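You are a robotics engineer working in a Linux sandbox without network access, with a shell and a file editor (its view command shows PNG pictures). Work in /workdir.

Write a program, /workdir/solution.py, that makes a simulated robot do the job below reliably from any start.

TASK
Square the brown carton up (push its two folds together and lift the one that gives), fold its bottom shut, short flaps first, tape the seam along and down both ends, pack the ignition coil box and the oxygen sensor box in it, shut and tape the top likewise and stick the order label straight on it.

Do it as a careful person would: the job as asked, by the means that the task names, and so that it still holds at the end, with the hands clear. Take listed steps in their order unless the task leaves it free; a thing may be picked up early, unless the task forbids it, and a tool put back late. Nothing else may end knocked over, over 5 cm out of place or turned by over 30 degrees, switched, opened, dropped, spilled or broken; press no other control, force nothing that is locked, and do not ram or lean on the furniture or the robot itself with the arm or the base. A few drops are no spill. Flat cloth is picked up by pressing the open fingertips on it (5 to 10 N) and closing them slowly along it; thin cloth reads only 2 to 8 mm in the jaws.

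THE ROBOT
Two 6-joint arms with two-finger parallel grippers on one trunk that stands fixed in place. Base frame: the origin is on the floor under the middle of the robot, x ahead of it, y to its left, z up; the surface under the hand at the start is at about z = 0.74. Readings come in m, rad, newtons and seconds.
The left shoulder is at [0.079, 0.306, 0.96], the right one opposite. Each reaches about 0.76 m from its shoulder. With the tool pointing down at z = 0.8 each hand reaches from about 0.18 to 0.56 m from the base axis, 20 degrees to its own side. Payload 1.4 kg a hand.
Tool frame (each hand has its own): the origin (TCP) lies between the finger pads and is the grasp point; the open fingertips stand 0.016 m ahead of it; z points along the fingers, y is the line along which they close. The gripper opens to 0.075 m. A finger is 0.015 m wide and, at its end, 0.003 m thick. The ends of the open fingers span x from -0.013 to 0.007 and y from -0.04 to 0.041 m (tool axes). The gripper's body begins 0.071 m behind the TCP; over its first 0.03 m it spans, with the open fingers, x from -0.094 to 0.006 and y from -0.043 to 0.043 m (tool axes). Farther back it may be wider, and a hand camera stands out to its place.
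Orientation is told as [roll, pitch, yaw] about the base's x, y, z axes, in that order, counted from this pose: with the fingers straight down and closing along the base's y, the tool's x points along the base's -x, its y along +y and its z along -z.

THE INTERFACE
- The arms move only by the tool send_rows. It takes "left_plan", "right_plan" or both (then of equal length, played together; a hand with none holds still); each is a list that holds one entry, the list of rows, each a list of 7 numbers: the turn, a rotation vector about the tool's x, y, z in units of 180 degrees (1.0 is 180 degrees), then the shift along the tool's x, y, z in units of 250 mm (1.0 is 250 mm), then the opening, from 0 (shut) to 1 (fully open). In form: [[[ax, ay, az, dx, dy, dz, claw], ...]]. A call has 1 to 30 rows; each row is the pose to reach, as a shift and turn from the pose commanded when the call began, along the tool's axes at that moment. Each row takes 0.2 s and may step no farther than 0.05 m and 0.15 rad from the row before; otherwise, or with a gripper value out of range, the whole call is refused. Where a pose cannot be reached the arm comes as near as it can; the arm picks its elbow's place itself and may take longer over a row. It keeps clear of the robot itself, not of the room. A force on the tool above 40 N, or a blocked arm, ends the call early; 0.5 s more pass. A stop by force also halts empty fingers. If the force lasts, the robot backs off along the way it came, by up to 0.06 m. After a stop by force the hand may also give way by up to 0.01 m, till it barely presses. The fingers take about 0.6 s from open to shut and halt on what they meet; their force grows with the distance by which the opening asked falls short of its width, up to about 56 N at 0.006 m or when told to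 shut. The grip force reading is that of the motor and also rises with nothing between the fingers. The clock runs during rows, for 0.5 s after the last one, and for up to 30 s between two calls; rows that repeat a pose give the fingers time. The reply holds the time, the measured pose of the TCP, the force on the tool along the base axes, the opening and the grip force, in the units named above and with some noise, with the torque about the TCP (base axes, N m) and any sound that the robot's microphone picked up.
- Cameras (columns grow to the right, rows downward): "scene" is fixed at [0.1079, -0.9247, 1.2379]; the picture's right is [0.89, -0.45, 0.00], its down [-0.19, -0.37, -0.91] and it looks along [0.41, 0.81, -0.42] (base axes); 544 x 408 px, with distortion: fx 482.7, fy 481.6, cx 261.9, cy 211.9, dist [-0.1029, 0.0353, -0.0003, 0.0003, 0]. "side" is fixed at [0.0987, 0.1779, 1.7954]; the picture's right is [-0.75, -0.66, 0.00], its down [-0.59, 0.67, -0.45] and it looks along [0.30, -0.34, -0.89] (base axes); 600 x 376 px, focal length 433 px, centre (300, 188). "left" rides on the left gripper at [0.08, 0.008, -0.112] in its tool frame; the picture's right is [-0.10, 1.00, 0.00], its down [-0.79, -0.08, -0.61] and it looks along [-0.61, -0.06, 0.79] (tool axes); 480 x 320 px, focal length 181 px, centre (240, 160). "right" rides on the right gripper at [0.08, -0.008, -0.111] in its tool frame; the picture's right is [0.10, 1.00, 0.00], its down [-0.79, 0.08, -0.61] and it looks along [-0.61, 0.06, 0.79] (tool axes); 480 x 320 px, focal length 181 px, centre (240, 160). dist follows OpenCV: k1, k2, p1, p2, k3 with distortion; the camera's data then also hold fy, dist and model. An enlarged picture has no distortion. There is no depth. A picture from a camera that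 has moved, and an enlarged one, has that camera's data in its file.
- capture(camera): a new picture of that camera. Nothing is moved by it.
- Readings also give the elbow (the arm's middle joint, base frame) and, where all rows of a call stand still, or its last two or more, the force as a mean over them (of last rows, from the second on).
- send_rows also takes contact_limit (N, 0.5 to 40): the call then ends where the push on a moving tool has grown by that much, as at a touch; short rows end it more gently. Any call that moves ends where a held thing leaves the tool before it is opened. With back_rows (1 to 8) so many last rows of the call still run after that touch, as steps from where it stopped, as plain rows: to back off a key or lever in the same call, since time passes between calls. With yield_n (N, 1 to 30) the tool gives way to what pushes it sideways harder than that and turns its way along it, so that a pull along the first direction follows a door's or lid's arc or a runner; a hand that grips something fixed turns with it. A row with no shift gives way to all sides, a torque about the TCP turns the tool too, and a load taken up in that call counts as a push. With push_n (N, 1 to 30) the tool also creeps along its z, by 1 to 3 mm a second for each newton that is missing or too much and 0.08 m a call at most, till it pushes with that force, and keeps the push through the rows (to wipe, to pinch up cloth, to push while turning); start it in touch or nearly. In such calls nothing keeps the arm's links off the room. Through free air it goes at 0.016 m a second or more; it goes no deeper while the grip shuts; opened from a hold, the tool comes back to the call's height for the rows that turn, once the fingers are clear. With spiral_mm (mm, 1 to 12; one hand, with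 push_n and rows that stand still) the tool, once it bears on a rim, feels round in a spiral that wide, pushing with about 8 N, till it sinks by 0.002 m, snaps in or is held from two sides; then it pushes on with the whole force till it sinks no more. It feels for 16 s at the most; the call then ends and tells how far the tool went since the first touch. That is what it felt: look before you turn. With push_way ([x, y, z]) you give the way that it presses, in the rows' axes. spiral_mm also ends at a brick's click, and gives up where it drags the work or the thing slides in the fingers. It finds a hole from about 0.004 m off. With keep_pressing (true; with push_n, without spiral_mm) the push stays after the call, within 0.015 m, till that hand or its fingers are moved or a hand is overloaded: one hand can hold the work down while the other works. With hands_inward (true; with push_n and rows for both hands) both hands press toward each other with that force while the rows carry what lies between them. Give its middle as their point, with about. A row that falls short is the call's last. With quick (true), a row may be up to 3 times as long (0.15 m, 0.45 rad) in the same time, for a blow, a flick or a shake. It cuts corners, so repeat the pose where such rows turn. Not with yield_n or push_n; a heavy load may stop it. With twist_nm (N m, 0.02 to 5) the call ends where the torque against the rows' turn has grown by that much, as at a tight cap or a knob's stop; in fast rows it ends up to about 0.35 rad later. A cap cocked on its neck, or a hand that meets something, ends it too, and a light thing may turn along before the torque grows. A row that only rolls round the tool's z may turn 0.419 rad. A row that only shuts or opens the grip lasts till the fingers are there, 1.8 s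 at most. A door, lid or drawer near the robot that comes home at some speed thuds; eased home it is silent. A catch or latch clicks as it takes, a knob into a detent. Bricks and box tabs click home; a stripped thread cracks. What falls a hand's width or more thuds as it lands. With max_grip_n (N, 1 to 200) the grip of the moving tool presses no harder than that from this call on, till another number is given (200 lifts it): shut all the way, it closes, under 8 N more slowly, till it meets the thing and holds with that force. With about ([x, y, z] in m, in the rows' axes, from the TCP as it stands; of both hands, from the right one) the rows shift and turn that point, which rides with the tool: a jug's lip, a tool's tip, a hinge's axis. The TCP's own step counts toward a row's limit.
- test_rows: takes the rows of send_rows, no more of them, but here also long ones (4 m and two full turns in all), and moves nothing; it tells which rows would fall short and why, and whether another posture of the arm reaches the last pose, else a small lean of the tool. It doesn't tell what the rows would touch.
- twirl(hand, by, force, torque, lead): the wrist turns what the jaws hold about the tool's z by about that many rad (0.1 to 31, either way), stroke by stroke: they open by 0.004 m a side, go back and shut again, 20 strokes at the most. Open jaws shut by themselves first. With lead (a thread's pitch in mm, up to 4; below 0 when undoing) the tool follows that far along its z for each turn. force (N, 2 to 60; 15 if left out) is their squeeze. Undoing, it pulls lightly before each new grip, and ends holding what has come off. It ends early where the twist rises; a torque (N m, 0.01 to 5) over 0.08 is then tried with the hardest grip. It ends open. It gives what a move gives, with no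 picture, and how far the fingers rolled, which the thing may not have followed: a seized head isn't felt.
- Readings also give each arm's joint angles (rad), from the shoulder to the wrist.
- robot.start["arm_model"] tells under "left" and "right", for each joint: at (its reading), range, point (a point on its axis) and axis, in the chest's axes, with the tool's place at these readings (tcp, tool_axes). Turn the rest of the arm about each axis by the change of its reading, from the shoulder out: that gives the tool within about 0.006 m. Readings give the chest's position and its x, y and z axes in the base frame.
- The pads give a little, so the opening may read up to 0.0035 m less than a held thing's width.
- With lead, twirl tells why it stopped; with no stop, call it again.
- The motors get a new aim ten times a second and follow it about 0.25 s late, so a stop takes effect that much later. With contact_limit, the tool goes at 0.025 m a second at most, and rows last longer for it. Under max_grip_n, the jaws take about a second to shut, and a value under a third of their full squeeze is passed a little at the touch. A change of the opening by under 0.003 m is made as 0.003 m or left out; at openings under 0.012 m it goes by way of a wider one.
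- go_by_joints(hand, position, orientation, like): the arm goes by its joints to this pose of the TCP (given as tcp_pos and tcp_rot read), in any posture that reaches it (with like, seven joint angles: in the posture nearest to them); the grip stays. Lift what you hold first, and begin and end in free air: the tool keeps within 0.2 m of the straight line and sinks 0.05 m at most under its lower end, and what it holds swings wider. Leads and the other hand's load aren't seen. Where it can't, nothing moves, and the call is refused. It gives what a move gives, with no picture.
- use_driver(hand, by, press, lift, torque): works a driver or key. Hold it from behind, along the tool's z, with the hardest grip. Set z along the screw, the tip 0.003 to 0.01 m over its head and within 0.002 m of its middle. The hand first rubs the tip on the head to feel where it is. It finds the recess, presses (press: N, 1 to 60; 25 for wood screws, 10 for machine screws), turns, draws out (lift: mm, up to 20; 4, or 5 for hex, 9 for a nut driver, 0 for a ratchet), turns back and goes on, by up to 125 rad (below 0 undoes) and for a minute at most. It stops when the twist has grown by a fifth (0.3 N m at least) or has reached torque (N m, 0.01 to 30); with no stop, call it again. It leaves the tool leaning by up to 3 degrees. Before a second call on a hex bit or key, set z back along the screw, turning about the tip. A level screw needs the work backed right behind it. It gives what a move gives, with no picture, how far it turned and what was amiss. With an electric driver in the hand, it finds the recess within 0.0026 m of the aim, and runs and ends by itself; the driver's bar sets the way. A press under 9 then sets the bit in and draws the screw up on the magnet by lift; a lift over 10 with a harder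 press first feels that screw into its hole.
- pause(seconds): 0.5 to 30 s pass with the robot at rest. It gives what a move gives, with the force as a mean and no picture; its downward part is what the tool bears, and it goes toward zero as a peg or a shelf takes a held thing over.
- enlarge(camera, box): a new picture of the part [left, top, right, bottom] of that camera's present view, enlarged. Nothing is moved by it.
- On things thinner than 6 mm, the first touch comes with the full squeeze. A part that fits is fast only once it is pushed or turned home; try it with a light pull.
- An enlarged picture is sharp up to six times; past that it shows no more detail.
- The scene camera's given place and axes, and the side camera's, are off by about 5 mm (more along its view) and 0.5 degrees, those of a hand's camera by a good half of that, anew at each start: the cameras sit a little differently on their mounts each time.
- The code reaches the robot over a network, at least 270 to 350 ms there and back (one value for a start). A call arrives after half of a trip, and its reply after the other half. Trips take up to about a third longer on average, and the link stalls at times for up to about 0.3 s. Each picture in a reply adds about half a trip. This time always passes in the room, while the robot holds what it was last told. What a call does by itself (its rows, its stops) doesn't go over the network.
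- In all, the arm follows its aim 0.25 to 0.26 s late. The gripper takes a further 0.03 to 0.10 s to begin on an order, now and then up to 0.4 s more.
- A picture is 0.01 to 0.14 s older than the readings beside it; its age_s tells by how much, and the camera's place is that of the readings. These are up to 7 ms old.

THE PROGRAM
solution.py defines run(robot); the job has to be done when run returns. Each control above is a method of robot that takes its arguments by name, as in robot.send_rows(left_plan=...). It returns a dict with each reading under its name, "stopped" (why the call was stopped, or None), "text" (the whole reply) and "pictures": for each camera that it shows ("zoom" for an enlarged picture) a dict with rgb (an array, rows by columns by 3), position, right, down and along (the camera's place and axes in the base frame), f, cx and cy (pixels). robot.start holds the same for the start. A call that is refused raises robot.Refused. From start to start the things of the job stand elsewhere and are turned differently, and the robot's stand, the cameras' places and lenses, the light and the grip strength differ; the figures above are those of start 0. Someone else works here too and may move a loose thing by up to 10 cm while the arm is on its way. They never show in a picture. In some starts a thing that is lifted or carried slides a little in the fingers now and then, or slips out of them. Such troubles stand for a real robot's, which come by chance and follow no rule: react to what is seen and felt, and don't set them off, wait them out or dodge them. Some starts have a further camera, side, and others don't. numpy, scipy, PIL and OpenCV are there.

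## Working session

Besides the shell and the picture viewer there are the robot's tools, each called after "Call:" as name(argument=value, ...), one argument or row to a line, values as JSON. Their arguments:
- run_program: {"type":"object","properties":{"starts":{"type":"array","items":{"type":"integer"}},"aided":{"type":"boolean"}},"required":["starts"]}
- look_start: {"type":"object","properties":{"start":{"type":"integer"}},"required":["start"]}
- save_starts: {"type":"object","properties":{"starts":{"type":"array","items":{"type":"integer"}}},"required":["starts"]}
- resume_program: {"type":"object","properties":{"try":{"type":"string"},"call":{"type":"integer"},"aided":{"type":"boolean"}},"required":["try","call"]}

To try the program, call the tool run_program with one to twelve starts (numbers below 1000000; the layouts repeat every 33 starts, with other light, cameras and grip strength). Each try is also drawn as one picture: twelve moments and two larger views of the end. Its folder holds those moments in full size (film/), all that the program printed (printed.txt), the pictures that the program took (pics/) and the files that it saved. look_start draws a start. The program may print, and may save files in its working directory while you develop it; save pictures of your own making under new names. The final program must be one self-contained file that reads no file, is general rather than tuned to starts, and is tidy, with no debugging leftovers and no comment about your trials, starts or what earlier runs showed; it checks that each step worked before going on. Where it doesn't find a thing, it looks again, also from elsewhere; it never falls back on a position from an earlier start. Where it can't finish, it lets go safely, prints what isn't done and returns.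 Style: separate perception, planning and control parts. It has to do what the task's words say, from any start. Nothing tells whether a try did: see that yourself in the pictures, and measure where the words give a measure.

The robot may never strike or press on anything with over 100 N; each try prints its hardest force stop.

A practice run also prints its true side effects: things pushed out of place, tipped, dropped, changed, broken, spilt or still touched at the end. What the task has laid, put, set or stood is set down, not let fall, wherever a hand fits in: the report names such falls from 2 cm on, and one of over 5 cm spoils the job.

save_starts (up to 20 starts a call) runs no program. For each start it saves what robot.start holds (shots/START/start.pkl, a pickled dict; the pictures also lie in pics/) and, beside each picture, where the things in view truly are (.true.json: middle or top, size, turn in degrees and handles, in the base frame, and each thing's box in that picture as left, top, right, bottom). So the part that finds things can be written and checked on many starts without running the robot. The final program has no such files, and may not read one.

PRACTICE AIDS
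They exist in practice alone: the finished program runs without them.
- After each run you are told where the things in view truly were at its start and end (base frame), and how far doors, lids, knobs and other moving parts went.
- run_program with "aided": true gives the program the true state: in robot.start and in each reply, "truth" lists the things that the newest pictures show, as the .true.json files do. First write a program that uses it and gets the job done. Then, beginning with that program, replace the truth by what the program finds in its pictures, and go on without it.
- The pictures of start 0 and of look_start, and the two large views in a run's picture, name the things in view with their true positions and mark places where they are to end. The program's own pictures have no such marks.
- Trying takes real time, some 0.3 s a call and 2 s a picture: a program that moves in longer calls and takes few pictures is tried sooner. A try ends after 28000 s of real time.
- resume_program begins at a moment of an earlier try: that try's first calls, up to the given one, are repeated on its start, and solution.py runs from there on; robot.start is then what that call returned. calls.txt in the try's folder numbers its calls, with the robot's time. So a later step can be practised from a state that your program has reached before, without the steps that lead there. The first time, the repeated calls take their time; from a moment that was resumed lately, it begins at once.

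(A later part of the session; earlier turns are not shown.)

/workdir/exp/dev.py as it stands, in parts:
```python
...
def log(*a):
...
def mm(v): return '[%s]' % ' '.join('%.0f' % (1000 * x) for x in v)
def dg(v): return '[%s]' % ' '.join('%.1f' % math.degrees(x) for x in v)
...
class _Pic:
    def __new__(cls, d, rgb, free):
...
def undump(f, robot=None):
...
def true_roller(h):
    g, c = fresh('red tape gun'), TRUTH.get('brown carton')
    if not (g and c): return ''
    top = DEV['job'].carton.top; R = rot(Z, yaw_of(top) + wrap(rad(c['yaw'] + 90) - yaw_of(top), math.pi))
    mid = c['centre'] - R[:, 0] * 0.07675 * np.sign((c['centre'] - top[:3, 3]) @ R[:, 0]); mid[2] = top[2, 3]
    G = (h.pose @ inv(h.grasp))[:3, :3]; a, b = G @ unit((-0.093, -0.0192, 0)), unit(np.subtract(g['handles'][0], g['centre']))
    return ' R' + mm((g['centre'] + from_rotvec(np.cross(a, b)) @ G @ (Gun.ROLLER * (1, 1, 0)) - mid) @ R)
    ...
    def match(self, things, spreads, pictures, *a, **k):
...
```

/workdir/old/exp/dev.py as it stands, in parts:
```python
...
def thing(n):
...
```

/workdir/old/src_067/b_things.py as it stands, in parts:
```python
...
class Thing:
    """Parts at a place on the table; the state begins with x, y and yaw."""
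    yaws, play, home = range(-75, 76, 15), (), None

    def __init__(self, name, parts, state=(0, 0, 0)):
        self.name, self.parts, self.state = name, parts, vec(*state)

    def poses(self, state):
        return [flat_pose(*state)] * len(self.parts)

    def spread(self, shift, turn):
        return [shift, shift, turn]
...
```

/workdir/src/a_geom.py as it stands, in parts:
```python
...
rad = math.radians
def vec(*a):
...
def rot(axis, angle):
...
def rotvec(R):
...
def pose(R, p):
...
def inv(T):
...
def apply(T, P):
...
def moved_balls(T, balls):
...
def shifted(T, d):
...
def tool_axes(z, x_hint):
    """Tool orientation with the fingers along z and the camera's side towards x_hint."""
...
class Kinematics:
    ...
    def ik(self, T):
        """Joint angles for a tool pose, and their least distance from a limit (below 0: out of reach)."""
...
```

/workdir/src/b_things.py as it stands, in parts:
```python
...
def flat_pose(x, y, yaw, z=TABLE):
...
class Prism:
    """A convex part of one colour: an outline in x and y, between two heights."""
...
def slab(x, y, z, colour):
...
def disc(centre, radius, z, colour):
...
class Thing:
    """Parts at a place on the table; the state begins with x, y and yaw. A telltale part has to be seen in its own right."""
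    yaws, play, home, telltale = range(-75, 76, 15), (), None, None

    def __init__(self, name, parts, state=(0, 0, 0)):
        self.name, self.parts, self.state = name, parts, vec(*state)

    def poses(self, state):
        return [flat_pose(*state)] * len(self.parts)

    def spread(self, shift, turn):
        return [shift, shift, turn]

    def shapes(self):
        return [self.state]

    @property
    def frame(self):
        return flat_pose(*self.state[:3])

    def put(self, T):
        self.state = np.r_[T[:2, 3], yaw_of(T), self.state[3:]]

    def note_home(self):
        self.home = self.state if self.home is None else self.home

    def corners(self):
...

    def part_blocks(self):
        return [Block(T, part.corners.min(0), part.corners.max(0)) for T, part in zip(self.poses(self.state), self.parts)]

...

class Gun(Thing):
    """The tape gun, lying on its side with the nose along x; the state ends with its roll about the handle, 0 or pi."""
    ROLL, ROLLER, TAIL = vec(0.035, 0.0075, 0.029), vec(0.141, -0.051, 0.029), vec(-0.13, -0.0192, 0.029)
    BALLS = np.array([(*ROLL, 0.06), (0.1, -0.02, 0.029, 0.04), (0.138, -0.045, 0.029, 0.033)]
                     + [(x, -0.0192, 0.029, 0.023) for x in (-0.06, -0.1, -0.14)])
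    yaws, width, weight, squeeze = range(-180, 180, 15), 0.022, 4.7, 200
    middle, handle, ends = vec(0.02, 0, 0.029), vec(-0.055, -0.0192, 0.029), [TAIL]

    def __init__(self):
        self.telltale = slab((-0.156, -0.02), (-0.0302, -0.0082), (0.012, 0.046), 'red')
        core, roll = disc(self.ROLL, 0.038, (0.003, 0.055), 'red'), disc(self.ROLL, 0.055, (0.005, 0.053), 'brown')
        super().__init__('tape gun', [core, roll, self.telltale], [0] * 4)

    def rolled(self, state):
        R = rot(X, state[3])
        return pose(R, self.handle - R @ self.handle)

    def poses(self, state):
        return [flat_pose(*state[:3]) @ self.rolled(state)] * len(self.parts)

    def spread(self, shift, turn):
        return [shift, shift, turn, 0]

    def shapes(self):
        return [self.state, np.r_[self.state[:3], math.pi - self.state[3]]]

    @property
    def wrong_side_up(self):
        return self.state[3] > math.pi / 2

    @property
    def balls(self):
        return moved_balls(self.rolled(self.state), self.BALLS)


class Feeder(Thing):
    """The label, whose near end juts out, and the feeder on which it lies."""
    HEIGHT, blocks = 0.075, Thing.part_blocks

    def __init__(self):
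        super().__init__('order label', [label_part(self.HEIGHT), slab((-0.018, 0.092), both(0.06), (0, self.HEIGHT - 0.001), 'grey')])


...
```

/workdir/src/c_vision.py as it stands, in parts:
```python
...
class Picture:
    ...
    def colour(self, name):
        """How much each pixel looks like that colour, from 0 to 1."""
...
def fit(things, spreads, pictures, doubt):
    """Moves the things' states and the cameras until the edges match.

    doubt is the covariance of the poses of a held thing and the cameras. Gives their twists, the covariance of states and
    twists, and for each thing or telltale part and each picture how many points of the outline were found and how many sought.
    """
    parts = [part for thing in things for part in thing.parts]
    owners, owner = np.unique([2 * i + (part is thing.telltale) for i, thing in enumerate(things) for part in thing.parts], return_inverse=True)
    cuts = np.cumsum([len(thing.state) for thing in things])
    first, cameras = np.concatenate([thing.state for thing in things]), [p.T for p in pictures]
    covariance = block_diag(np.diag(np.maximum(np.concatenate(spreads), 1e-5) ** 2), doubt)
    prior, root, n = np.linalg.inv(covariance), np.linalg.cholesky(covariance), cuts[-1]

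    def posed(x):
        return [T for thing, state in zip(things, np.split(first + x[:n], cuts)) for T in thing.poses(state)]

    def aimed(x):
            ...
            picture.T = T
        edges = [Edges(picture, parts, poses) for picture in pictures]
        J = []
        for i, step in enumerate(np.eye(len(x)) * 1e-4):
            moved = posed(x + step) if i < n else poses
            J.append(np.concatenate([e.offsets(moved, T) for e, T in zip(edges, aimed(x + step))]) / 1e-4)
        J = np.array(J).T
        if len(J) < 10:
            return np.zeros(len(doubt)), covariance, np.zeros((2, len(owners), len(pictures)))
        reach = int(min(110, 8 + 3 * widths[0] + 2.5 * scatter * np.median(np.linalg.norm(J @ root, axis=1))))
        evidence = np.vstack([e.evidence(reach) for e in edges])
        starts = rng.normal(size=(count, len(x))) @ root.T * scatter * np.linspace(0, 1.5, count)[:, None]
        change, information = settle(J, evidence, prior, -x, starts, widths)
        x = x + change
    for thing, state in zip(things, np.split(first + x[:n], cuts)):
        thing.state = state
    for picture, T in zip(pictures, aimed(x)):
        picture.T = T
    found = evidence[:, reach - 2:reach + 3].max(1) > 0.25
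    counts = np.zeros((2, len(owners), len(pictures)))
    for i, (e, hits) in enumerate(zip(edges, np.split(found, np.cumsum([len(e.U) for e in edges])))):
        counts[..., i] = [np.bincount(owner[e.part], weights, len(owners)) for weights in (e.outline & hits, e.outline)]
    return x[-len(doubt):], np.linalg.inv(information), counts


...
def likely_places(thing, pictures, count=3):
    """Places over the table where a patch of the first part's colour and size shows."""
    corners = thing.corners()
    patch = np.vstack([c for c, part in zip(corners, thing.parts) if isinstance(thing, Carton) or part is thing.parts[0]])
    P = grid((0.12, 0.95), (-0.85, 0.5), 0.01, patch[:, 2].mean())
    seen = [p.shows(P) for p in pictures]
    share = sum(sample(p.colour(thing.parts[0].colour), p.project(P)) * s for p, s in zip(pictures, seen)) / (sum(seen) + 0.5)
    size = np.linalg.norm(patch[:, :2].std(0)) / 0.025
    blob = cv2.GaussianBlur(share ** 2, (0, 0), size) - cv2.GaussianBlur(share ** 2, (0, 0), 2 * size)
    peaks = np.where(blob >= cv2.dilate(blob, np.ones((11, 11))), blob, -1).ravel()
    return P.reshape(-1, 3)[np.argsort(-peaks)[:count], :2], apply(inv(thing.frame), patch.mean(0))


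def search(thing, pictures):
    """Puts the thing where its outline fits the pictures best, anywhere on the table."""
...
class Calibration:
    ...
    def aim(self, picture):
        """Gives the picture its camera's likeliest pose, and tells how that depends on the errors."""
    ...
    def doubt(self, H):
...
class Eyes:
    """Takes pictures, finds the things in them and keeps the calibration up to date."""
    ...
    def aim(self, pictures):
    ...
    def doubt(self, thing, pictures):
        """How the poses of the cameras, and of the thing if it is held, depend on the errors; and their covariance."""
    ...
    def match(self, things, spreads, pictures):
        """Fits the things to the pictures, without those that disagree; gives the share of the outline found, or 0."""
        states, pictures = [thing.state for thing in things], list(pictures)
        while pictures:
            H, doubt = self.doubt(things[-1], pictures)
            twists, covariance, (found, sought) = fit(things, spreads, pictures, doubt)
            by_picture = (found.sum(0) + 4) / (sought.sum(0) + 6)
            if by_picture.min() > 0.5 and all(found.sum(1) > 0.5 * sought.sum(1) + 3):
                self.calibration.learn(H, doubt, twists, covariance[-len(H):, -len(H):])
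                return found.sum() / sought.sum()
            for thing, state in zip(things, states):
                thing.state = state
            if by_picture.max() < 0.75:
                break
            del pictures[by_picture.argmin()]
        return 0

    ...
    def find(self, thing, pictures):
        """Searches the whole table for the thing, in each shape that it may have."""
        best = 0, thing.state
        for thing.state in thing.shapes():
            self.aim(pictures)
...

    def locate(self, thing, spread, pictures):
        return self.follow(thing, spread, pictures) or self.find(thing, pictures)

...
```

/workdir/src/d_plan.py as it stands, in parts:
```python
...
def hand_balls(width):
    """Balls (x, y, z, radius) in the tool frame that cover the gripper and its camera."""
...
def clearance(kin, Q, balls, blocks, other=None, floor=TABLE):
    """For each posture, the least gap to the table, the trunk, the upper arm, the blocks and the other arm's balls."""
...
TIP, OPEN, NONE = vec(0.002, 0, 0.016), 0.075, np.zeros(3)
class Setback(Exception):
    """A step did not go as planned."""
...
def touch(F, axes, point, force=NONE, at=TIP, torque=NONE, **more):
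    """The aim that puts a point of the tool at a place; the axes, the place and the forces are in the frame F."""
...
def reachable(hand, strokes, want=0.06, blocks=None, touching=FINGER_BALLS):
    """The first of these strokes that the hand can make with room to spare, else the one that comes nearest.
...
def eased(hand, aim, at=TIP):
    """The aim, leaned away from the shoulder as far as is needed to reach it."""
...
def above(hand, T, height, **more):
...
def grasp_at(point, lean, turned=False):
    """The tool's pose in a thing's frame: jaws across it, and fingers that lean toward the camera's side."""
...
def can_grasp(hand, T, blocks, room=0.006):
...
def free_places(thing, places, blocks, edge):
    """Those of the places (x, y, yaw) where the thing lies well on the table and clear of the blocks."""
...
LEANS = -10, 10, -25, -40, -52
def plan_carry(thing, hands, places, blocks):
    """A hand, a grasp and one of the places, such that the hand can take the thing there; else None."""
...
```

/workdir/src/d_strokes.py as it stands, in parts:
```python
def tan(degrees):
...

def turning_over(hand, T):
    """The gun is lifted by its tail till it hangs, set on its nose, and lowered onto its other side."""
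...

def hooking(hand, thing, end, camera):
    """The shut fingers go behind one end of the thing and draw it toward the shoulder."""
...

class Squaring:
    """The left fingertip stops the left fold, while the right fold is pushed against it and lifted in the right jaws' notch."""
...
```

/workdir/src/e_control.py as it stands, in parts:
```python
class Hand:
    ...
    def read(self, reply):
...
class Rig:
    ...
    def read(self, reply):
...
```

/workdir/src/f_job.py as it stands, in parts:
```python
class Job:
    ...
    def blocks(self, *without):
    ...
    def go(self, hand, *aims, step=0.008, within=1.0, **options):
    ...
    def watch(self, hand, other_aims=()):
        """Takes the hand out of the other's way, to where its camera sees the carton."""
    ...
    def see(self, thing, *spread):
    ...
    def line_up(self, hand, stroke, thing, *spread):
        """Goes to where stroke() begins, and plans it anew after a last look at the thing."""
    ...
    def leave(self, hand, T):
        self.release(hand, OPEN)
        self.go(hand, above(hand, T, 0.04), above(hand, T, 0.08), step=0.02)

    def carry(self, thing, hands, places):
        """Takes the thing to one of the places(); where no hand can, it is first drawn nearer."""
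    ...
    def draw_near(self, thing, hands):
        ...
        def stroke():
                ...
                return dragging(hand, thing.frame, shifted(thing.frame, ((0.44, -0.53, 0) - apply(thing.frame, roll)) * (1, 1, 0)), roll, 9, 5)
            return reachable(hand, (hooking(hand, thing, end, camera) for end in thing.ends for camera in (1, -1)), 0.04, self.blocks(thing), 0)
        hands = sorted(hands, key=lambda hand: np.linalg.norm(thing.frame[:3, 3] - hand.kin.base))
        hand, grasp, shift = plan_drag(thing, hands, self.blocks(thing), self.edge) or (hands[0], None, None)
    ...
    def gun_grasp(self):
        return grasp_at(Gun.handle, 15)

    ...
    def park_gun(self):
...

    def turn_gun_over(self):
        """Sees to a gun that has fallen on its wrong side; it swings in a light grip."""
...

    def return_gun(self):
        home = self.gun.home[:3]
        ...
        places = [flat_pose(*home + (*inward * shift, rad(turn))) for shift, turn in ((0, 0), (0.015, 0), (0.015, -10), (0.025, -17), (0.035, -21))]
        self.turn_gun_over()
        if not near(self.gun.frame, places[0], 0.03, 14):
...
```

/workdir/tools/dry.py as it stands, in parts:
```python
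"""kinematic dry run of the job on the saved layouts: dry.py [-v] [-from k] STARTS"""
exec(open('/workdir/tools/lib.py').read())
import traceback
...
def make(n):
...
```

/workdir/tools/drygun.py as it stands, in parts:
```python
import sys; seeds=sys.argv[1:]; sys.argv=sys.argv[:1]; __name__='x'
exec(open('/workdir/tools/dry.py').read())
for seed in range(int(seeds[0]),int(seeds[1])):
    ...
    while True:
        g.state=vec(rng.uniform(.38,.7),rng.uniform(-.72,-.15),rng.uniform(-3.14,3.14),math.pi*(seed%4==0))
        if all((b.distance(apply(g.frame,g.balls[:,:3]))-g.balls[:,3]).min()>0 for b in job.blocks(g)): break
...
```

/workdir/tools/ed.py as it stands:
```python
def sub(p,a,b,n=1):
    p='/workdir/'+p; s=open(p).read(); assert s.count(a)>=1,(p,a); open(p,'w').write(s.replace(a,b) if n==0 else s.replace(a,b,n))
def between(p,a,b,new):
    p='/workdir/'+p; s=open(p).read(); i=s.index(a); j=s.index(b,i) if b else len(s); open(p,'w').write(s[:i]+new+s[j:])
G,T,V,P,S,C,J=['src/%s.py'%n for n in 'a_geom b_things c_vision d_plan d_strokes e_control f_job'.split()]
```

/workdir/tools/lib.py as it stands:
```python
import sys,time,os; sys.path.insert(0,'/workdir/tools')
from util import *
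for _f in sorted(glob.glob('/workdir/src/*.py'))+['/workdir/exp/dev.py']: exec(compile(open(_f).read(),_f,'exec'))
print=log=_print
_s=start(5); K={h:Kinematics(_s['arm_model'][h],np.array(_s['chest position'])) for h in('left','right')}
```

```bash
cd /workdir && cp -r src old/src_068 && cat > /tmp/e1.py <<'EOF'
exec(open('/workdir/tools/ed.py').read())
sub(T,'''    """Parts at a place on the table; the state begins with x, y and yaw. A telltale part has to be seen in its own right."""
    yaws, play, home, telltale = range(-75, 76, 15), (), None, None
''','''    """Parts at a place on the table; the state begins with x, y and yaw."""
    yaws, play, home = range(-75, 76, 15), (), None
''')
sub(T,'''    def part_blocks(self):''','''    def patch(self):
        """The corners of what shows as one patch of the first part's colour."""
        return self.corners()[0]

    def agrees(self, found, sought):
        """Whether enough was found of each part's outline."""
        return found.sum() > 0.5 * sought.sum() + 3

    def part_blocks(self):''')
between(T,'class Gun(Thing):','class Feeder(Thing):','''class Gun(Thing):
    """The tape gun, with the nose along x; the state ends with its roll and pitch, which are 0 while it lies on its plate."""
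    ROLL, ROLLER, HANDLE = vec(0.035, 0.0075, 0.029), vec(0.141, -0.051, 0.029), vec(-0.055, -0.0192, 0.029)
    BALLS = np.array([(*ROLL, 0.06), (0.1, -0.02, 0.029, 0.04), (0.138, -0.045, 0.029, 0.033)]
                     + [(x, -0.0192, 0.029, 0.023) for x in (-0.06, -0.1, -0.14)])
    STANCES = np.radians(((0, 0), (-90, -22), (-90, 48), (-90, 15), (90, -6), (180, -4)))
    yaws, width, weight, squeeze = range(-180, 180, 15), 0.022, 4.7, 200
    middle = vec(0.02, 0, 0.029)

    def __init__(self):
        core, roll = disc(self.ROLL, 0.038, (0.003, 0.055), 'red'), disc(self.ROLL, 0.055, (0.005, 0.053), 'brown')
        handle = slab((-0.156, -0.02), (-0.0302, -0.0082), (0.012, 0.046), 'red')
        plate = Prism([(-0.038, -0.033), (0.141, -0.052), (0.146, -0.046), (0.068, 0.024), (-0.038, 0.024)], 0, 0.002, 'grey')
        super().__init__('tape gun', [core, roll, handle, plate], [0] * 5)

    def rolled(self, stance):
        R = rot(Y, stance[1]) @ rot(X, stance[0])
        return pose(R, self.ROLL + 0.026 * abs(R[1, 2]) * Z - R @ self.ROLL)

    def poses(self, state):
        return [flat_pose(*state[:3]) @ self.rolled(state[3:])] * len(self.parts)

    def put(self, T):
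        body = T @ self.rolled(self.state[3:])
        yaw, pitch, roll = Rotation.from_matrix(body[:3, :3]).as_euler('ZYX')
        self.state = np.r_[(apply(body, self.ROLL) - rot(Z, yaw) @ self.ROLL)[:2], yaw, roll, pitch]

    def spread(self, shift, turn):
        return [shift, shift, turn, 0, turn * (self.quarter_turns == 1)]

    def shapes(self):
        return [self.state] if self.home is None else [np.r_[self.state[:3], stance] for stance in self.STANCES]

    def patch(self):
        return self.corners()[2 if self.quarter_turns else 0]

    def agrees(self, found, sought):
        return super().agrees(found, sought) and found[2] >= 0.35 * sought[2]

    @property
    def quarter_turns(self):
        """0 on its plate, 1 on the edge of its roll, 2 upside down."""
        return round(abs(self.state[3]) / (math.pi / 2))

    @property
    def handle(self):
        return apply(self.rolled(self.state[3:]), self.HANDLE - 0.008 * self.quarter_turns * X)

    @property
    def ends(self):
        return [self.handle - 0.075 * X]

    @property
    def balls(self):
        return moved_balls(self.rolled(self.state[3:]), self.BALLS)


''')
sub(T,'''    @property
    def opening(self):''','''    def patch(self):
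        return np.vstack(self.corners())

    @property
    def opening(self):''')
sub(V,'''and for each thing or telltale part and each picture''','''and for each part and each picture''')
sub(V,'''    owners, owner = np.unique([2 * i + (part is thing.telltale) for i, thing in enumerate(things) for part in thing.parts], return_inverse=True)
''','')
sub(V,'len(owners)','len(parts)',0)
sub(V,'owner[e.part]','e.part')
sub(V,'''    corners = thing.corners()
    patch = np.vstack([c for c, part in zip(corners, thing.parts) if isinstance(thing, Carton) or part is thing.parts[0]])
''','''    patch = thing.patch()
''')
sub(V,'''        states, pictures = [thing.state for thing in things], list(pictures)
''','''        states, pictures = [thing.state for thing in things], list(pictures)
        owners = np.repeat(things, [len(thing.parts) for thing in things])
''')
sub(V,'''all(found.sum(1) > 0.5 * sought.sum(1) + 3):''','''all(thing.agrees(found[owners == thing].sum(1), sought[owners == thing].sum(1)) for thing in things):''')
between(V,'''        best = 0, thing.state
''','''    def locate(''','''        calibration = self.calibration
        results = [(0, thing.state, calibration.x, calibration.P)]
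        for thing.state in thing.shapes():
            calibration.x, calibration.P = results[0][2:]
            self.aim(pictures)
            search(thing, pictures)
            found = self.follow(thing, thing.spread(0.015, 0.15, *thing.play), pictures)
            results.append((found, thing.state, calibration.x, calibration.P))
            if found > 0.8:
                break
        found, thing.state, calibration.x, calibration.P = max(results, key=lambda result: result[0])
        return found

''')
between(S,'def turning_over(','class Squaring:','''def sweeping(hand, F, point, side, camera, lean=0):
    """The shut fingers go down on one side of a point of the frame F, and take it along y toward the other side."""
    axes = tool_axes(-Z - Y * side * tan(lean), X * camera)
    return [eased(hand, touch(F, axes, point + (0, side * y, z), at=NONE, width=0), NONE)
            for y, z in ((0.012, 0.09), (0.012, 0.03), (0.012, 0), (-0.06, 0), (-0.045, 0.07))]


''')
sub(J,'''            return reachable(hand, (hooking(hand, thing, end, camera) for end in thing.ends for camera in (1, -1)), 0.04, self.blocks(thing), 0)
''','''            far = -np.sign(apply(inv(thing.frame), hand.kin.base)[1])
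            return reachable(hand, (sweeping(hand, thing.frame, end + Y * far * thing.width / 2, far, camera)
                                    for end in thing.ends for camera in (1, -1)), 0.04, self.blocks(thing), 0)
''')
sub(J,'grasp_at(Gun.handle, 15)','grasp_at(Gun.HANDLE, 15)')
sub(J,'''        self.go(hand, above(hand, T, 0.04), above(hand, T, 0.08), step=0.02)''','''        clear = shifted(T, -0.05 * T[:3, 2])
        self.go(hand, above(hand, clear, 0), above(hand, clear, 0.04), step=0.02)''')
between(J,'    def turn_gun_over(self):','    def return_gun(self):','''    def standing_places(self):
        """Moves of the gun's frame that stand it on the edge of its roll, with room to tip it over."""
        gun = self.gun
        places = itertools.product((0.42, 0.46, 0.5), (-0.52, -0.56, -0.6), np.radians(range(-30, -210, -15)))
        return (T @ gun.rolled(gun.STANCES[2]) @ inv(gun.rolled(gun.state[3:])) for T in free_places(gun, places, self.blocks(gun), self.edge))

    def right_gun(self):
        """Brings a gun that has fallen over back onto its plate."""
        def stroke():
            side = -np.sign(gun.state[3])
            return reachable(right, (sweeping(right, gun.frame, Gun.ROLL + (0, 0.04 * side, 0.078), side, camera, 35) for camera in (1, -1)),
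                             0.04, self.blocks(gun), 0)
        right, gun = self.right, self.gun
        if gun.quarter_turns == 2:
            self.carry(gun, [right], self.standing_places)
        if gun.quarter_turns == 1:
            self.go(right, *self.line_up(right, stroke, gun, 0.008, 0.06))
            gun.state = np.r_[apply(gun.frame, 0.08 * np.sign(gun.state[3]) * Y)[:2], gun.state[2], 0, 0]
            self.watch(right)
            self.see(gun, 0.015, 0.15)
        if gun.quarter_turns:
            raise Setback('the tape gun does not lie on its plate')

''')
sub(J,'self.turn_gun_over()','self.right_gun()',0)
EOF
python3 /tmp/e1.py && grep -n "TAIL\|telltale\|Gun.handle\|hooking" src/*.py; cat tools/dry_extra.py
cat > /tmp/t1.py <<'EOF'
exec(open('/workdir/tools/lib.py').read())
cv2.setNumThreads(1)
ims=[]
for a in sys.argv[2:]:
    r,m=a.split(':')
    things,spreads,pictures,cal,truth=undump('/workdir/runs/%s/m%03d.pkl'%(r,int(m)))
    e=Eyes.__new__(Eyes); e.calibration=cal
    g=Gun(); g.home=g.state; t0=time.time(); tr=[]
    _f=e.follow
    def follow(t,s,p):
        f=_f(t,s,p); tr.append('%.2f'%f); return f
    e.follow=follow
    f=e.find(g,pictures); x=truth['red tape gun']
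    h=apply(g.poses(g.state)[0],(-.093,-.0192,.029))
    print(a,things[0].name,len(pictures),'%.2f'%f,tr,mm(g.state[:2]),dg(g.state[2:]),'true',x['yaw'],x['tilt'],'handle err',mm(h-x['handles'][0]),'%.0fs'%(time.time()-t0),flush=True)
    e.aim(pictures)
EOF
(python3 /tmp/t1.py a 068_start14:36 068_start14:38 068_start1:41 068_start1:45 068_start31:43 068_start31:47 068_start21:50 068_start2:8 & python3 /tmp/t1.py b 068_start32:36 068_start25:60 067_start3:38 067_start3:40 067_start23:83 067_start23:85 068_start14:28; wait)
```

```text
Job.see=lambda self,*a,**k:(see(self),[])[1]
tape_contrast=lambda *a:np.ones(3)
area_inside=lambda *a:1
Taping.feel=_feel
_dn=Job.draw_near
def dn(self,thing,hands):
    global TAKING; TAKING=thing; before=thing.state.copy(); last=[]; w=self.watch
    self.watch=lambda h,*a:(last.append((h,h.aim.T)),w(h,*a)); _dn(self,thing,hands); del self.watch; TAKING=None
    hook=np.allclose(before,thing.state); m=self.rig.robot; m.hops=getattr(m,'hops','')+(' HOOK-' if hook else ' DRAG-')+thing.name[:4]
    if hook and thing is self.gun: thing.put(shifted(thing.frame,(apply(last[-1][1],TIP)-apply(thing.frame,thing.balls[0,:3]))*(1,1,0)))
    elif hook:
        hand,T=last[-1]; p=apply(inv(thing.frame),T[:3,3]); far=-np.sign(apply(inv(thing.frame), hand.kin.base)[1]); piv=-p[0]*.45
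        thing.put(thing.frame@pose(rot(Z,math.atan(-far*.062/(p[0]-piv))),X*piv)@pose(np.eye(3),-X*piv))
Job.draw_near=dn
Job.check_grasp=lambda *a:None
068_start32:36 tape gun 8 0.84 ['0.00', '0.00', '0.84'] [415 -403] [60.8 -90.0 48.6] true 61.0 90 handle err [-3 3 1] 13s
068_start25:60 tape gun 8 0.88 ['0.00', '0.88'] [597 -244] [44.2 -90.0 20.4] true 44.0 90 handle err [-1 -1 -8] 12s
068_start14:36 tape gun 8 0.88 ['0.00', '0.00', '0.00', '0.00', '0.00', '0.88'] [422 -524] [-28.6 180.0 -4.0] true -30.0 174 handle err [-1 -0 -1] 28s
067_start3:38 tape gun 8 0.92 ['0.92'] [657 -487] [135.4 0.0 -0.0] true 135.0 0 handle err [-8 -1 -0] 4s
067_start3:40 tape gun 2 0.98 ['0.98'] [658 -487] [135.4 -0.0 -0.0] true 135.0 0 handle err [-6 -1 -0] 1s
067_start23:83 tape gun 8 0.95 ['0.95'] [584 -673] [74.9 0.0 -0.0] true 75.0 0 handle err [-4 5 -0] 4s
068_start14:38 tape gun 2 0.86 ['0.00', '0.00', '0.00', '0.00', '0.00', '0.86'] [422 -513] [-30.2 180.0 -4.0] true -31.0 176 handle err [-1 2 -1] 6s
067_start23:85 tape gun 3 0.91 ['0.91'] [586 -676] [74.9 0.0 -0.0] true 75.0 0 handle err [-2 2 -0] 1s
068_start14:28 tape gun 2 0.88 ['0.00', '0.00', '0.00', '0.00', '0.00', '0.88'] [421 -527] [-28.4 180.0 -4.0] true -29.0 176 handle err [1 5 -1] 5s
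068_start1:41 tape gun 8 0.88 ['0.00', '0.00', '0.00', '0.00', '0.00', '0.88'] [515 -570] [133.7 180.0 -4.0] true 133.0 176 handle err [-13 3 -1] 22s
068_start1:45 tape gun 8 0.87 ['0.00', '0.00', '0.00', '0.00', '0.59', '0.87'] [514 -572] [133.3 180.0 -4.0] true 132.0 176 handle err [-10 8 -1] 24s
068_start31:43 tape gun 8 0.90 ['0.00', '0.90'] [608 -624] [97.6 -90.0 -21.7] true 97.0 90 handle err [3 5 0] 8s
068_start31:47 tape gun 8 0.91 ['0.00', '0.91'] [608 -624] [97.5 -90.0 -21.5] true 97.0 90 handle err [3 5 1] 8s
068_start21:50 tape gun 8 0.90 ['0.00', '0.90'] [573 -662] [90.4 -90.0 -21.6] true 90.0 90 handle err [-0 4 1] 8s
068_start2:8 tape gun 1 0.65 ['0.00', '0.65', '0.00', '0.00', '0.00', '0.00'] [446 -700] [161.3 -90.0 -22.5] true 24.0 0 handle err [11 16 2] 3s
```

```bash
cd /workdir && grep "  m[6-9] \|  m1[0-2] " runs/068_start2/log.txt | cut -c1-200; grep " gun \[" runs/068_start0/log.txt | head -8 | cut -c1-200; python3 -c "
import cv2
im=cv2.imread('runs/068_start2/m008.jpg')[:427,:640]; cv2.imwrite('view/a.png',cv2.resize(im,None,fx=1.5,fy=1.5))"
```

```text
  m6 ok leaflet [726 -289] [-2.7] | sc101/111 ri45/47 le31/38 si83/83 sc101/111 ri54/54 le35/37 si83/83 x2
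  m7 ok carton [473 -299] [-38.4 2.5 0.0 0.0 0.0 0.0] E[-9 2 1] lw=2 ; coil [448 1] [-40.5] E[-7 1] -0 t0 ; sensor [494 156] [51.2] E[-7 -0] 0 t0 ; label [677 59] [-23.0] E[-9 0] 0 t0 ; gun [590 -692]
  m8 NO gun [590 -692] [24.1 0.0] E[-9 8] 0 t0 | ri68/83 x6
  m9 NO gun [661 -679] [150.0 0.0] E[62 21] 126 t0 | ri57/71 x4
  m10 NO gun [673 -704] [-165.0 180.0] E[74 -4] 171 t0 | ri60/79 x4
  m11 ok carton [472 -299] [-38.5 2.9 0.0 0.0 0.0 -0.0] E[-10 2 2] lw=2 | sc93/94 ri87/87 le66/67 si103/103 sc71/71 ri48/48 le76/76 si103/103 x2
  m12 ok coil [448 1] [-40.5] E[-7 1] -0 t0 | sc33/33 ri18/23 le24/24 si33/33 sc0/0 ri19/24 le21/21 si33/33 x1
  m5 ok gun [585 -643] [31.4 0.0] E[-10 4] -1 t0 | sc57/71 ri47/47 le12/13 si43/46 sc57/71 ri45/50 le17/17 si42/45 x5
  m7 ok carton [427 -309] [39.1 2.1 -0.0 0.0 0.0 -0.0] E[-10 -3 -0] 0 t0 lw=2 ; coil [294 1] [-83.7] E[-9 -4] 0 t0 ; sensor [473 0] [64.3] E[-10 -4] 0 t0 ; label [636 8] [15.6] E[-11 -3] -0 t0 ; gun [
  m8 NO gun [586 -645] [31.4 0.0] E[-9 2] -1 t0 | ri55/77 sc51/67 x5 > sc52/67 x0
  m9 NO gun [649 -605] [-165.0 0.0] E[54 42] 163 t0 | ri52/83 sc43/61 x5
  m10 NO gun [639 -675] [165.0 180.0] E[44 -28] 133 t0 | ri51/78 sc43/59 x4
  m15 ok gun [587 -643] [31.5 0.0] | sc56/71 ri49/49 le13/14 si41/44 sc53/71 ri50/53 le19/20 si37/40 x2
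  m17 ok gun [589 -644] [31.5 0.0] E[-6 3] -0 t0 | ri70/84 sc49/65 x4
  m18 NO gun [589 -644] [31.5 0.0] E[181 -98] -3 t0 | sc0/68 si0/37 x0
```

View /workdir/view/a.png

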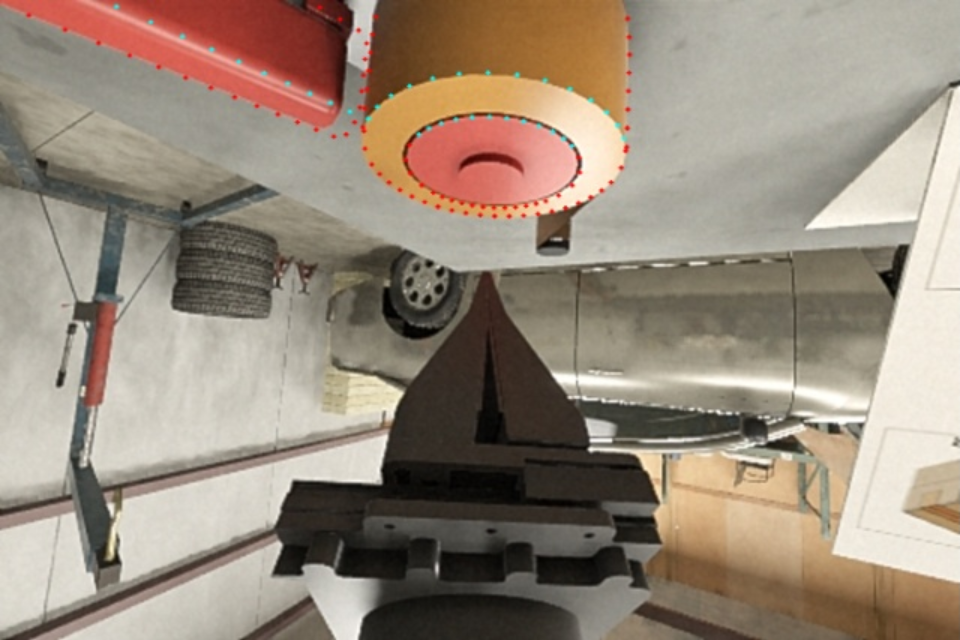

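```bash
cd /workdir && cat > /tmp/t2.py <<'EOF'
exec(open('/workdir/tools/lib.py').read())
import re
cv2.setNumThreads(1)
cases=[]
for f in sorted(glob.glob('/workdir/runs/068_start*/log.txt')):
    n=0
    for l in open(f):
        m=re.match(r'  m(\d+) (ok|NO) gun \[.*\] \[\S+ -?0.0\] E\[(\S+) (\S+)\] (\S+) t0 \| .*?ri(\d+)/(\d+)',l)
        if m and abs(float(m[3]))<14 and abs(float(m[4]))<14 and abs(float(m[5]))<3 and int(m[7])>66 and n<2: cases.append((os.path.dirname(f),int(m[1]))); n+=1
data=[undump('%s/m%03d.pkl'%c) for c in cases]; print(len(data))
V={'a':[((-0.156, -0.02), (-0.0302, -0.0082), (0.012, 0.046)),((-0.156, -0.026), (-0.0302, -0.0082), (0.012, 0.046)),((-0.156, -0.028), (-0.0292, -0.0092), (0.013, 0.045))],
'b':[((-0.156, -0.026), (-0.0292, -0.0092), (0.013, 0.045)),((-0.156, -0.028), (-0.0287, -0.0097), (0.014, 0.044)),((-0.156, -0.03), (-0.0292, -0.0092), (0.013, 0.045))]}
for dims in V[sys.argv[1]]:
    R=[]
    for things,spreads,pictures,cal,truth in data:
        e=Eyes.__new__(Eyes); e.calibration=cal; g=Gun(); g.parts[2]=slab(*dims,'red'); g.state=np.r_[things[0].state[:3],0,0]
        _,_,(f,s)=fit([g],[g.spread(.008,.06)],pictures,e.doubt(g,pictures)[1]); R.append((f[2].sum()/max(s[2].sum(),1),f.sum()/s.sum(),math.degrees(g.state[2])-truth['red tape gun']['yaw']))
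    R=np.array(R); print(dims,R.mean(0),R.min(0),R[:,2].std(),np.round(np.sort(R[:,0])[:6],2),flush=True)
EOF
(python3 /tmp/t2.py a & python3 /tmp/t2.py b; wait)
```

```text
24
((-0.156, -0.026), (-0.0292, -0.0092), (0.013, 0.045)) [0.977 0.909 0.132] [ 0.909  0.81  -0.582] 0.3856591215358099 [0.91 0.94 0.94 0.95 0.95 0.97]
24
((-0.156, -0.02), (-0.0302, -0.0082), (0.012, 0.046)) [ 0.871  0.88  -0.012] [ 0.522  0.743 -1.418] 0.4856733870561495 [0.52 0.56 0.57 0.64 0.89 0.89]
((-0.156, -0.028), (-0.0287, -0.0097), (0.014, 0.044)) [0.92  0.888 0.311] [ 0.73   0.794 -0.682] 0.6844848510788929 [0.73 0.8  0.83 0.84 0.84 0.87]
((-0.156, -0.026), (-0.0302, -0.0082), (0.012, 0.046)) [ 0.983  0.912 -0.009] [ 0.909  0.807 -1.445] 0.5007947408623071 [0.91 0.94 0.94 0.97 0.98 0.98]
((-0.156, -0.03), (-0.0292, -0.0092), (0.013, 0.045)) [0.906 0.888 0.168] [ 0.6    0.759 -0.573] 0.3891413848064613 [0.6  0.65 0.7  0.72 0.89 0.91]
((-0.156, -0.028), (-0.0292, -0.0092), (0.013, 0.045)) [0.971 0.906 0.221] [ 0.897  0.799 -0.579] 0.38520104331676175 [0.9  0.9  0.93 0.93 0.94 0.95]
```

```bash
cd /workdir && python3 - <<'EOF'
exec(open('/workdir/tools/ed.py').read())
sub(T,"slab((-0.156, -0.02), (-0.0302, -0.0082), (0.012, 0.046), 'red')","slab((-0.156, -0.026), (-0.0297, -0.0087), (0.0125, 0.0455), 'red')")
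EOF
cat > /tmp/t3.py <<'EOF'
exec(open('/workdir/tools/lib.py').read())
import re
cv2.setNumThreads(1)
cases=[(os.path.dirname(f),int(re.match(r'  m(\d+)',l)[1]),l) for f in sorted(glob.glob('/workdir/runs/067_start*/log.txt')) for l in open(f) if 'HELD' in l][int(sys.argv[1])::2]
for d,m,l in cases:
    s=d[-10:]+' %d'%m
    for new in (0,1):
        things,spreads,pictures,cal,truth=undump('%s/m%03d.pkl'%(d,m))
        e=Eyes.__new__(Eyes); e.calibration=cal; c,h=things
        if new: h.parts=Gun().parts
        f=e.match(things,spreads,pictures); dd=inv(h.hand.grasp)@h.grasp
        s+=' | %.2f slip %s roller %s'%(f,dg(rotvec(dd[:3,:3])),mm(apply(inv(c.top)@h.poses(h.state)[0],Gun.ROLLER)))
    print(s,re.findall(r' R\[.*?\]',l),flush=True)
EOF
(python3 /tmp/t3.py 0 & python3 /tmp/t3.py 1; wait); python3 /tmp/t1.py a 068_start2:8 068_start0:8
```

```text
67_start11 26 | 0.83 slip [0.0 0.9 -0.0] roller [3 -157 -22] | 0.85 slip [0.0 0.4 0.0] roller [1 -157 -22] [' R[3 -157 -14]']
67_start11 54 | 0.82 slip [0.0 6.1 -0.0] roller [19 -161 -21] | 0.84 slip [0.0 6.4 -0.0] roller [19 -161 -21] [' R[14 -160 -14]']
67_start12 28 | 0.83 slip [0.0 0.4 -0.0] roller [-0 -161 -26] | 0.85 slip [0.0 -0.1 0.0] roller [-2 -161 -27] [' R[1 -160 -20]']
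67_start12 56 | 0.84 slip [0.0 0.2 0.0] roller [-1 -163 -20] | 0.86 slip [0.0 -0.1 0.0] roller [-2 -163 -21] [' R[-2 -159 -14]']
67_start15 28 | 0.85 slip [0.0 -0.9 -0.0] roller [-7 -163 -20] | 0.89 slip [0.0 -0.6 -0.0] roller [-7 -163 -21] [' R[-6 -162 -14]']
67_start15 59 | 0.85 slip [0.0 0.0 0.0] roller [-2 -158 -19] | 0.88 slip [0.0 -0.4 0.0] roller [-3 -158 -19] [' R[-2 -158 -14]']
67_start16 38 | 0.86 slip [0.0 0.5 -0.0] roller [-4 -162 -21] | 0.88 slip [0.0 0.2 0.0] roller [-5 -162 -22] [' R[-6 -162 -15]']
67_start16 66 | 0.85 slip [-0.0 0.5 -0.0] roller [-6 -163 -28] | 0.90 slip [0.0 1.1 -0.0] roller [-6 -163 -27] [' R[-7 -161 -21]']
67_start18 35 | 0.86 slip [0.0 0.7 -0.0] roller [1 -159 -15] | 0.89 slip [0.0 0.1 0.0] roller [-1 -160 -15] [' R[-1 -162 -9]']
67_start18 66 | 0.82 slip [0.0 1.1 0.0] roller [2 -159 -24] | 0.85 slip [0.0 0.7 0.0] roller [1 -159 -24] [' R[-0 -157 -18]']
67_start19 28 | 0.81 slip [0.0 1.6 0.0] roller [3 -159 -14] | 0.83 slip [0.0 0.0 0.0] roller [-2 -159 -15] [' R[-2 -161 -8]']
67_start19 56 | 0.84 slip [0.0 1.5 0.0] roller [7 -159 -15] | 0.86 slip [0.0 0.5 0.0] roller [4 -159 -16] [' R[4 -158 -8]']
67_start20 59 | 0.85 slip [0.0 1.5 0.0] roller [5 -160 -22] | 0.88 slip [0.0 1.5 0.0] roller [4 -159 -22] [' R[2 -162 -15]']
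67_start20 31 | 0.84 slip [0.0 1.8 0.0] roller [6 -159 -13] | 0.86 slip [0.0 1.5 0.0] roller [5 -159 -14] [' R[1 -162 -6]']
67_start22 57 | 0.85 slip [0.0 0.6 0.0] roller [2 -161 -20] | 0.87 slip [0.0 -0.1 0.0] roller [-0 -161 -20] [' R[-1 -158 -12]']
67_start22 29 | 0.86 slip [-0.0 1.0 0.0] roller [2 -159 -21] | 0.87 slip [0.0 0.6 0.0] roller [0 -159 -22] [' R[-0 -158 -14]']
67_start23 42 | 0.80 slip [-0.0 0.5 0.0] roller [-0 -157 -25] | 0.84 slip [-0.0 0.1 0.0] roller [-1 -157 -26] [' R[-1 -159 -19]']
67_start23 76 | 0.84 slip [-0.0 1.9 0.0] roller [5 -156 -25] | 0.89 slip [0.0 2.0 0.0] roller [5 -155 -25] [' R[0 -156 -19]']
67_start30 26 | 0.86 slip [-0.0 1.5 0.0] roller [4 -159 -19] | 0.87 slip [0.0 1.0 0.0] roller [1 -159 -20] [' R[-1 -162 -15]']
67_start30 67 | 0.83 slip [0.0 5.2 -0.0] roller [17 -161 -30] | 0.85 slip [0.0 4.9 0.0] roller [15 -161 -30] [' R[12 -159 -26]']
067_start9 30 | 0.82 slip [0.0 0.0 0.0] roller [-3 -161 -22] | 0.87 slip [0.0 -0.5 0.0] roller [-5 -161 -23] [' R[-3 -163 -17]']
068_start2:8 tape gun 1 0.91 ['0.91'] [597 -695] [23.5 0.0 0.0] true 24.0 0 handle err [-2 5 0] 0s
068_start0:8 tape gun 2 0.00 ['0.00', '0.00', '0.00', '0.00', '0.00', '0.00'] [0 0] [0.0 0.0 0.0] true 32.0 0 handle err [-618 692 0] 6s
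```

```bash
cd /workdir && python3 - <<'EOF'
exec(open('/workdir/tools/ed.py').read())
sub('tools/drygun.py','math.pi*(seed%4==0))','*Gun.STANCES[[5,1,2,5,1,0][seed%6]])')
sub('tools/drygun.py','turn_gun_over','right_gun')
sub('tools/drygun.py','rng.uniform(.38,.7),rng.uniform(-.72,-.15)','rng.uniform(.38,.66),rng.uniform(-.72,-.3)')
EOF
(timeout 500 python3 tools/drygun.py 0 18 & timeout 500 python3 tools/drygun.py 18 36; wait)
```

```text
0 [558 -607] [-165.2 180.0 -4.0] FAIL no hand can carry the tape gun [('right_gun', 261), ('carry', 205)]  HOOK-tape HOOK-tape HOOK-tape HOOK-tape 15  1s
18 [492 -419] [-78.9 180.0 -4.0]   HOOK-tape 25 obstr=-0.047 camr=0.006 3s
1 [523 -321] [-128.0 -90.0 -22.0]   HOOK-tape 17 obstr=-0.037 2s
19 [397 -590] [78.5 -90.0 -22.0]   14 obstr=-0.041 1s
2 [453 -595] [113.1 -90.0 48.0]   14 obstr=-0.047 2s
20 [458 -526] [-136.1 -90.0 48.0]   5 obstr=-0.046 1s
21 [405 -455] [173.0 180.0 -4.0] FAIL no hand can carry the tape gun [('right_gun', 261), ('carry', 205)]  HOOK-tape HOOK-tape HOOK-tape HOOK-tape 15  1s
3 [404 -621] [108.4 180.0 -4.0] FAIL no hand can carry the tape gun [('right_gun', 261), ('carry', 205)]  HOOK-tape HOOK-tape HOOK-tape HOOK-tape 15  1s
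4 [644 -505] [171.4 -90.0 -22.0]   14 obstr=-0.038 1s
22 [483 -636] [-148.0 -90.0 -22.0]   14 obstr=-0.037 1s
5 [460 -697] [-42.0 0.0 0.0]   10  1s
23 [574 -451] [-133.6 0.0 0.0]   11 mr=-0.003 1s
6 [531 -576] [-47.1 180.0 -4.0]   22 obstr=-0.047 camr=0.006 2s
24 [472 -550] [26.9 180.0 -4.0]   21 obstr=-0.047 camr=0.006 2s
25 [425 -720] [-102.0 -90.0 -22.0]   13 mr=-0.044 obstr=-0.041 1s
7 [555 -343] [99.2 -90.0 -22.0]   HOOK-tape 18 obstr=-0.041 2s
8 [503 -563] [-141.4 -90.0 48.0]   5 obstr=-0.047 1s
26 [518 -622] [-155.6 -90.0 48.0]   13 obstr=-0.055 2s
27 [575 -588] [-136.3 180.0 -4.0] FAIL no hand can carry the tape gun [('right_gun', 261), ('carry', 205)]  HOOK-tape HOOK-tape HOOK-tape HOOK-tape 16  1s
9 [624 -600] [37.1 180.0 -4.0]   HOOK-tape 25 obstr=-0.047 camr=0.006 3s
28 [619 -348] [95.6 -90.0 -22.0]   HOOK-tape 18 obstr=-0.041 2s
29 [394 -507] [6.9 0.0 0.0]   10  1s
10 [648 -633] [118.2 -90.0 -22.0]   HOOK-tape 17 obstr=-0.037 2s
11 [416 -510] [36.5 0.0 0.0]   2  0s
30 [446 -540] [-146.7 180.0 -4.0] FAIL no hand can carry the tape gun [('right_gun', 261), ('carry', 205)]  HOOK-tape HOOK-tape HOOK-tape HOOK-tape 14  1s
12 [450 -322] [-111.8 180.0 -4.0] FAIL no hand can carry the tape gun [('right_gun', 261), ('carry', 205)]  HOOK-tape HOOK-tape HOOK-tape HOOK-tape 15  1s
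13 [453 -688] [160.6 -90.0 -22.0]   13 obstr=-0.036 1s
31 [633 -692] [62.2 -90.0 -22.0]   HOOK-tape 19 mr=-0.130 obstr=-0.037 2s
14 [613 -568] [72.9 -90.0 48.0]   HOOK-tape 19 obstr=-0.047 1s
32 [425 -480] [-44.2 -90.0 48.0]   13 obstr=-0.047 2s
33 [504 -481] [146.8 180.0 -4.0] FAIL no hand can carry the tape gun [('right_gun', 261), ('carry', 205)]  HOOK-tape HOOK-tape HOOK-tape HOOK-tape 14  1s
15 [574 -377] [-56.0 180.0 -4.0]   HOOK-tape 25 obstr=-0.047 camr=0.006 3s
34 [562 -517] [103.8 -90.0 -22.0]   HOOK-tape 18 obstr=-0.041 1s
35 [475 -527] [156.5 0.0 0.0]   10  1s
16 [539 -539] [-146.1 -90.0 -22.0]   13 obstr=-0.038 1s
17 [617 -652] [20.8 0.0 0.0]   HOOK-tape 14  1s
```

```bash
cd /workdir && python3 - <<'EOF'
exec(open('/workdir/tools/ed.py').read())
sub(J,'''            self.carry(gun, [right], self.standing_places)
''','''            if not plan_carry(gun, [right], self.standing_places(), self.blocks(gun)):
                self.park_gun()
            self.carry(gun, [right], self.standing_places)
''')
EOF
cat > /tmp/t4.py <<'EOF'
import sys; sys.argv=sys.argv[:1]; __name__='x'
exec(open('/workdir/tools/dry.py').read())
m,job=make(5); g=job.gun; r=job.right
job.on_table=[t for t in job.on_table if t not in job.items]
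job.carton.stance=1; job.carton.state=vec(job.spot[0],-.105,rad(52),1.57,.8,1.57,.8,1.57)
g.state=vec(.47,-.6,.5,*Gun.STANCES[5])
print(np.degrees(r.kin.range).T)
for pitch in (48,):
  Gun.STANCES[2]=np.radians((-90,pitch))
  for lean in LEANS+(25,):
    for turned in (True,False):
        G=grasp_at(g.handle,lean,turned); ok=[]
        for T in job.standing_places():
            q,mg=r.kin.ik(T@G)
            if can_grasp(r,T@G,job.blocks(g),.015):
                h=Gun(); h.state=g.state; h.put(T); ok.append('%s%.0f m%.2f c%.3f'%(mm(h.state[:2]),math.degrees(h.state[2]),mg,clearance(r.kin,q,hand_balls(OPEN),[])[0]))
        print(pitch,lean,turned,len(ok),ok[:6])
EOF
python3 /tmp/t4.py
```

```text
[[-148.    -88.     25.21  -88.      2.   -118.  ]
 [ 173.    118.    175.     88.    178.    118.  ]]
48 -10 True 3 ['[420 -520]-60 m0.07 c0.048', '[420 -560]-60 m0.11 c0.048', '[460 -600]-60 m0.13 c0.048']
48 -10 False 0 []
48 10 True 0 []
48 10 False 68 ['[420 -520]-60 m0.20 c0.074', '[420 -520]-75 m0.12 c0.056', '[420 -520]-135 m0.10 c0.074', '[420 -520]-150 m0.25 c0.074', '[420 -520]-165 m0.32 c0.074', '[420 -520]180 m0.08 c0.074']
48 -25 True 26 ['[420 -520]-30 m0.18 c0.063', '[420 -520]-45 m0.25 c0.063', '[420 -520]-60 m0.30 c0.063', '[420 -520]180 m0.10 c0.063', '[420 -560]-45 m0.24 c0.063', '[420 -560]-60 m0.37 c0.063']
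48 -25 False 0 []
48 -40 True 35 ['[420 -520]-30 m0.42 c0.081', '[420 -520]-45 m0.50 c0.081', '[420 -520]-60 m0.32 c0.081', '[420 -520]-75 m0.05 c0.081', '[420 -520]180 m0.13 c0.081', '[420 -560]-30 m0.42 c0.081']
48 -40 False 0 []
48 -52 True 31 ['[420 -520]-30 m0.59 c0.097', '[420 -520]-45 m0.61 c0.097', '[420 -520]-60 m0.29 c0.097', '[420 -560]-30 m0.57 c0.097', '[420 -560]-45 m0.69 c0.097', '[420 -560]-60 m0.36 c0.097']
48 -52 False 0 []
48 25 True 0 []
48 25 False 84 ['[420 -520]-45 m0.24 c0.101', '[420 -520]-60 m0.52 c0.101', '[420 -520]-75 m0.41 c0.099', '[420 -520]-90 m0.37 c0.098', '[420 -520]-105 m0.41 c0.101', '[420 -520]-120 m0.51 c0.101']
```

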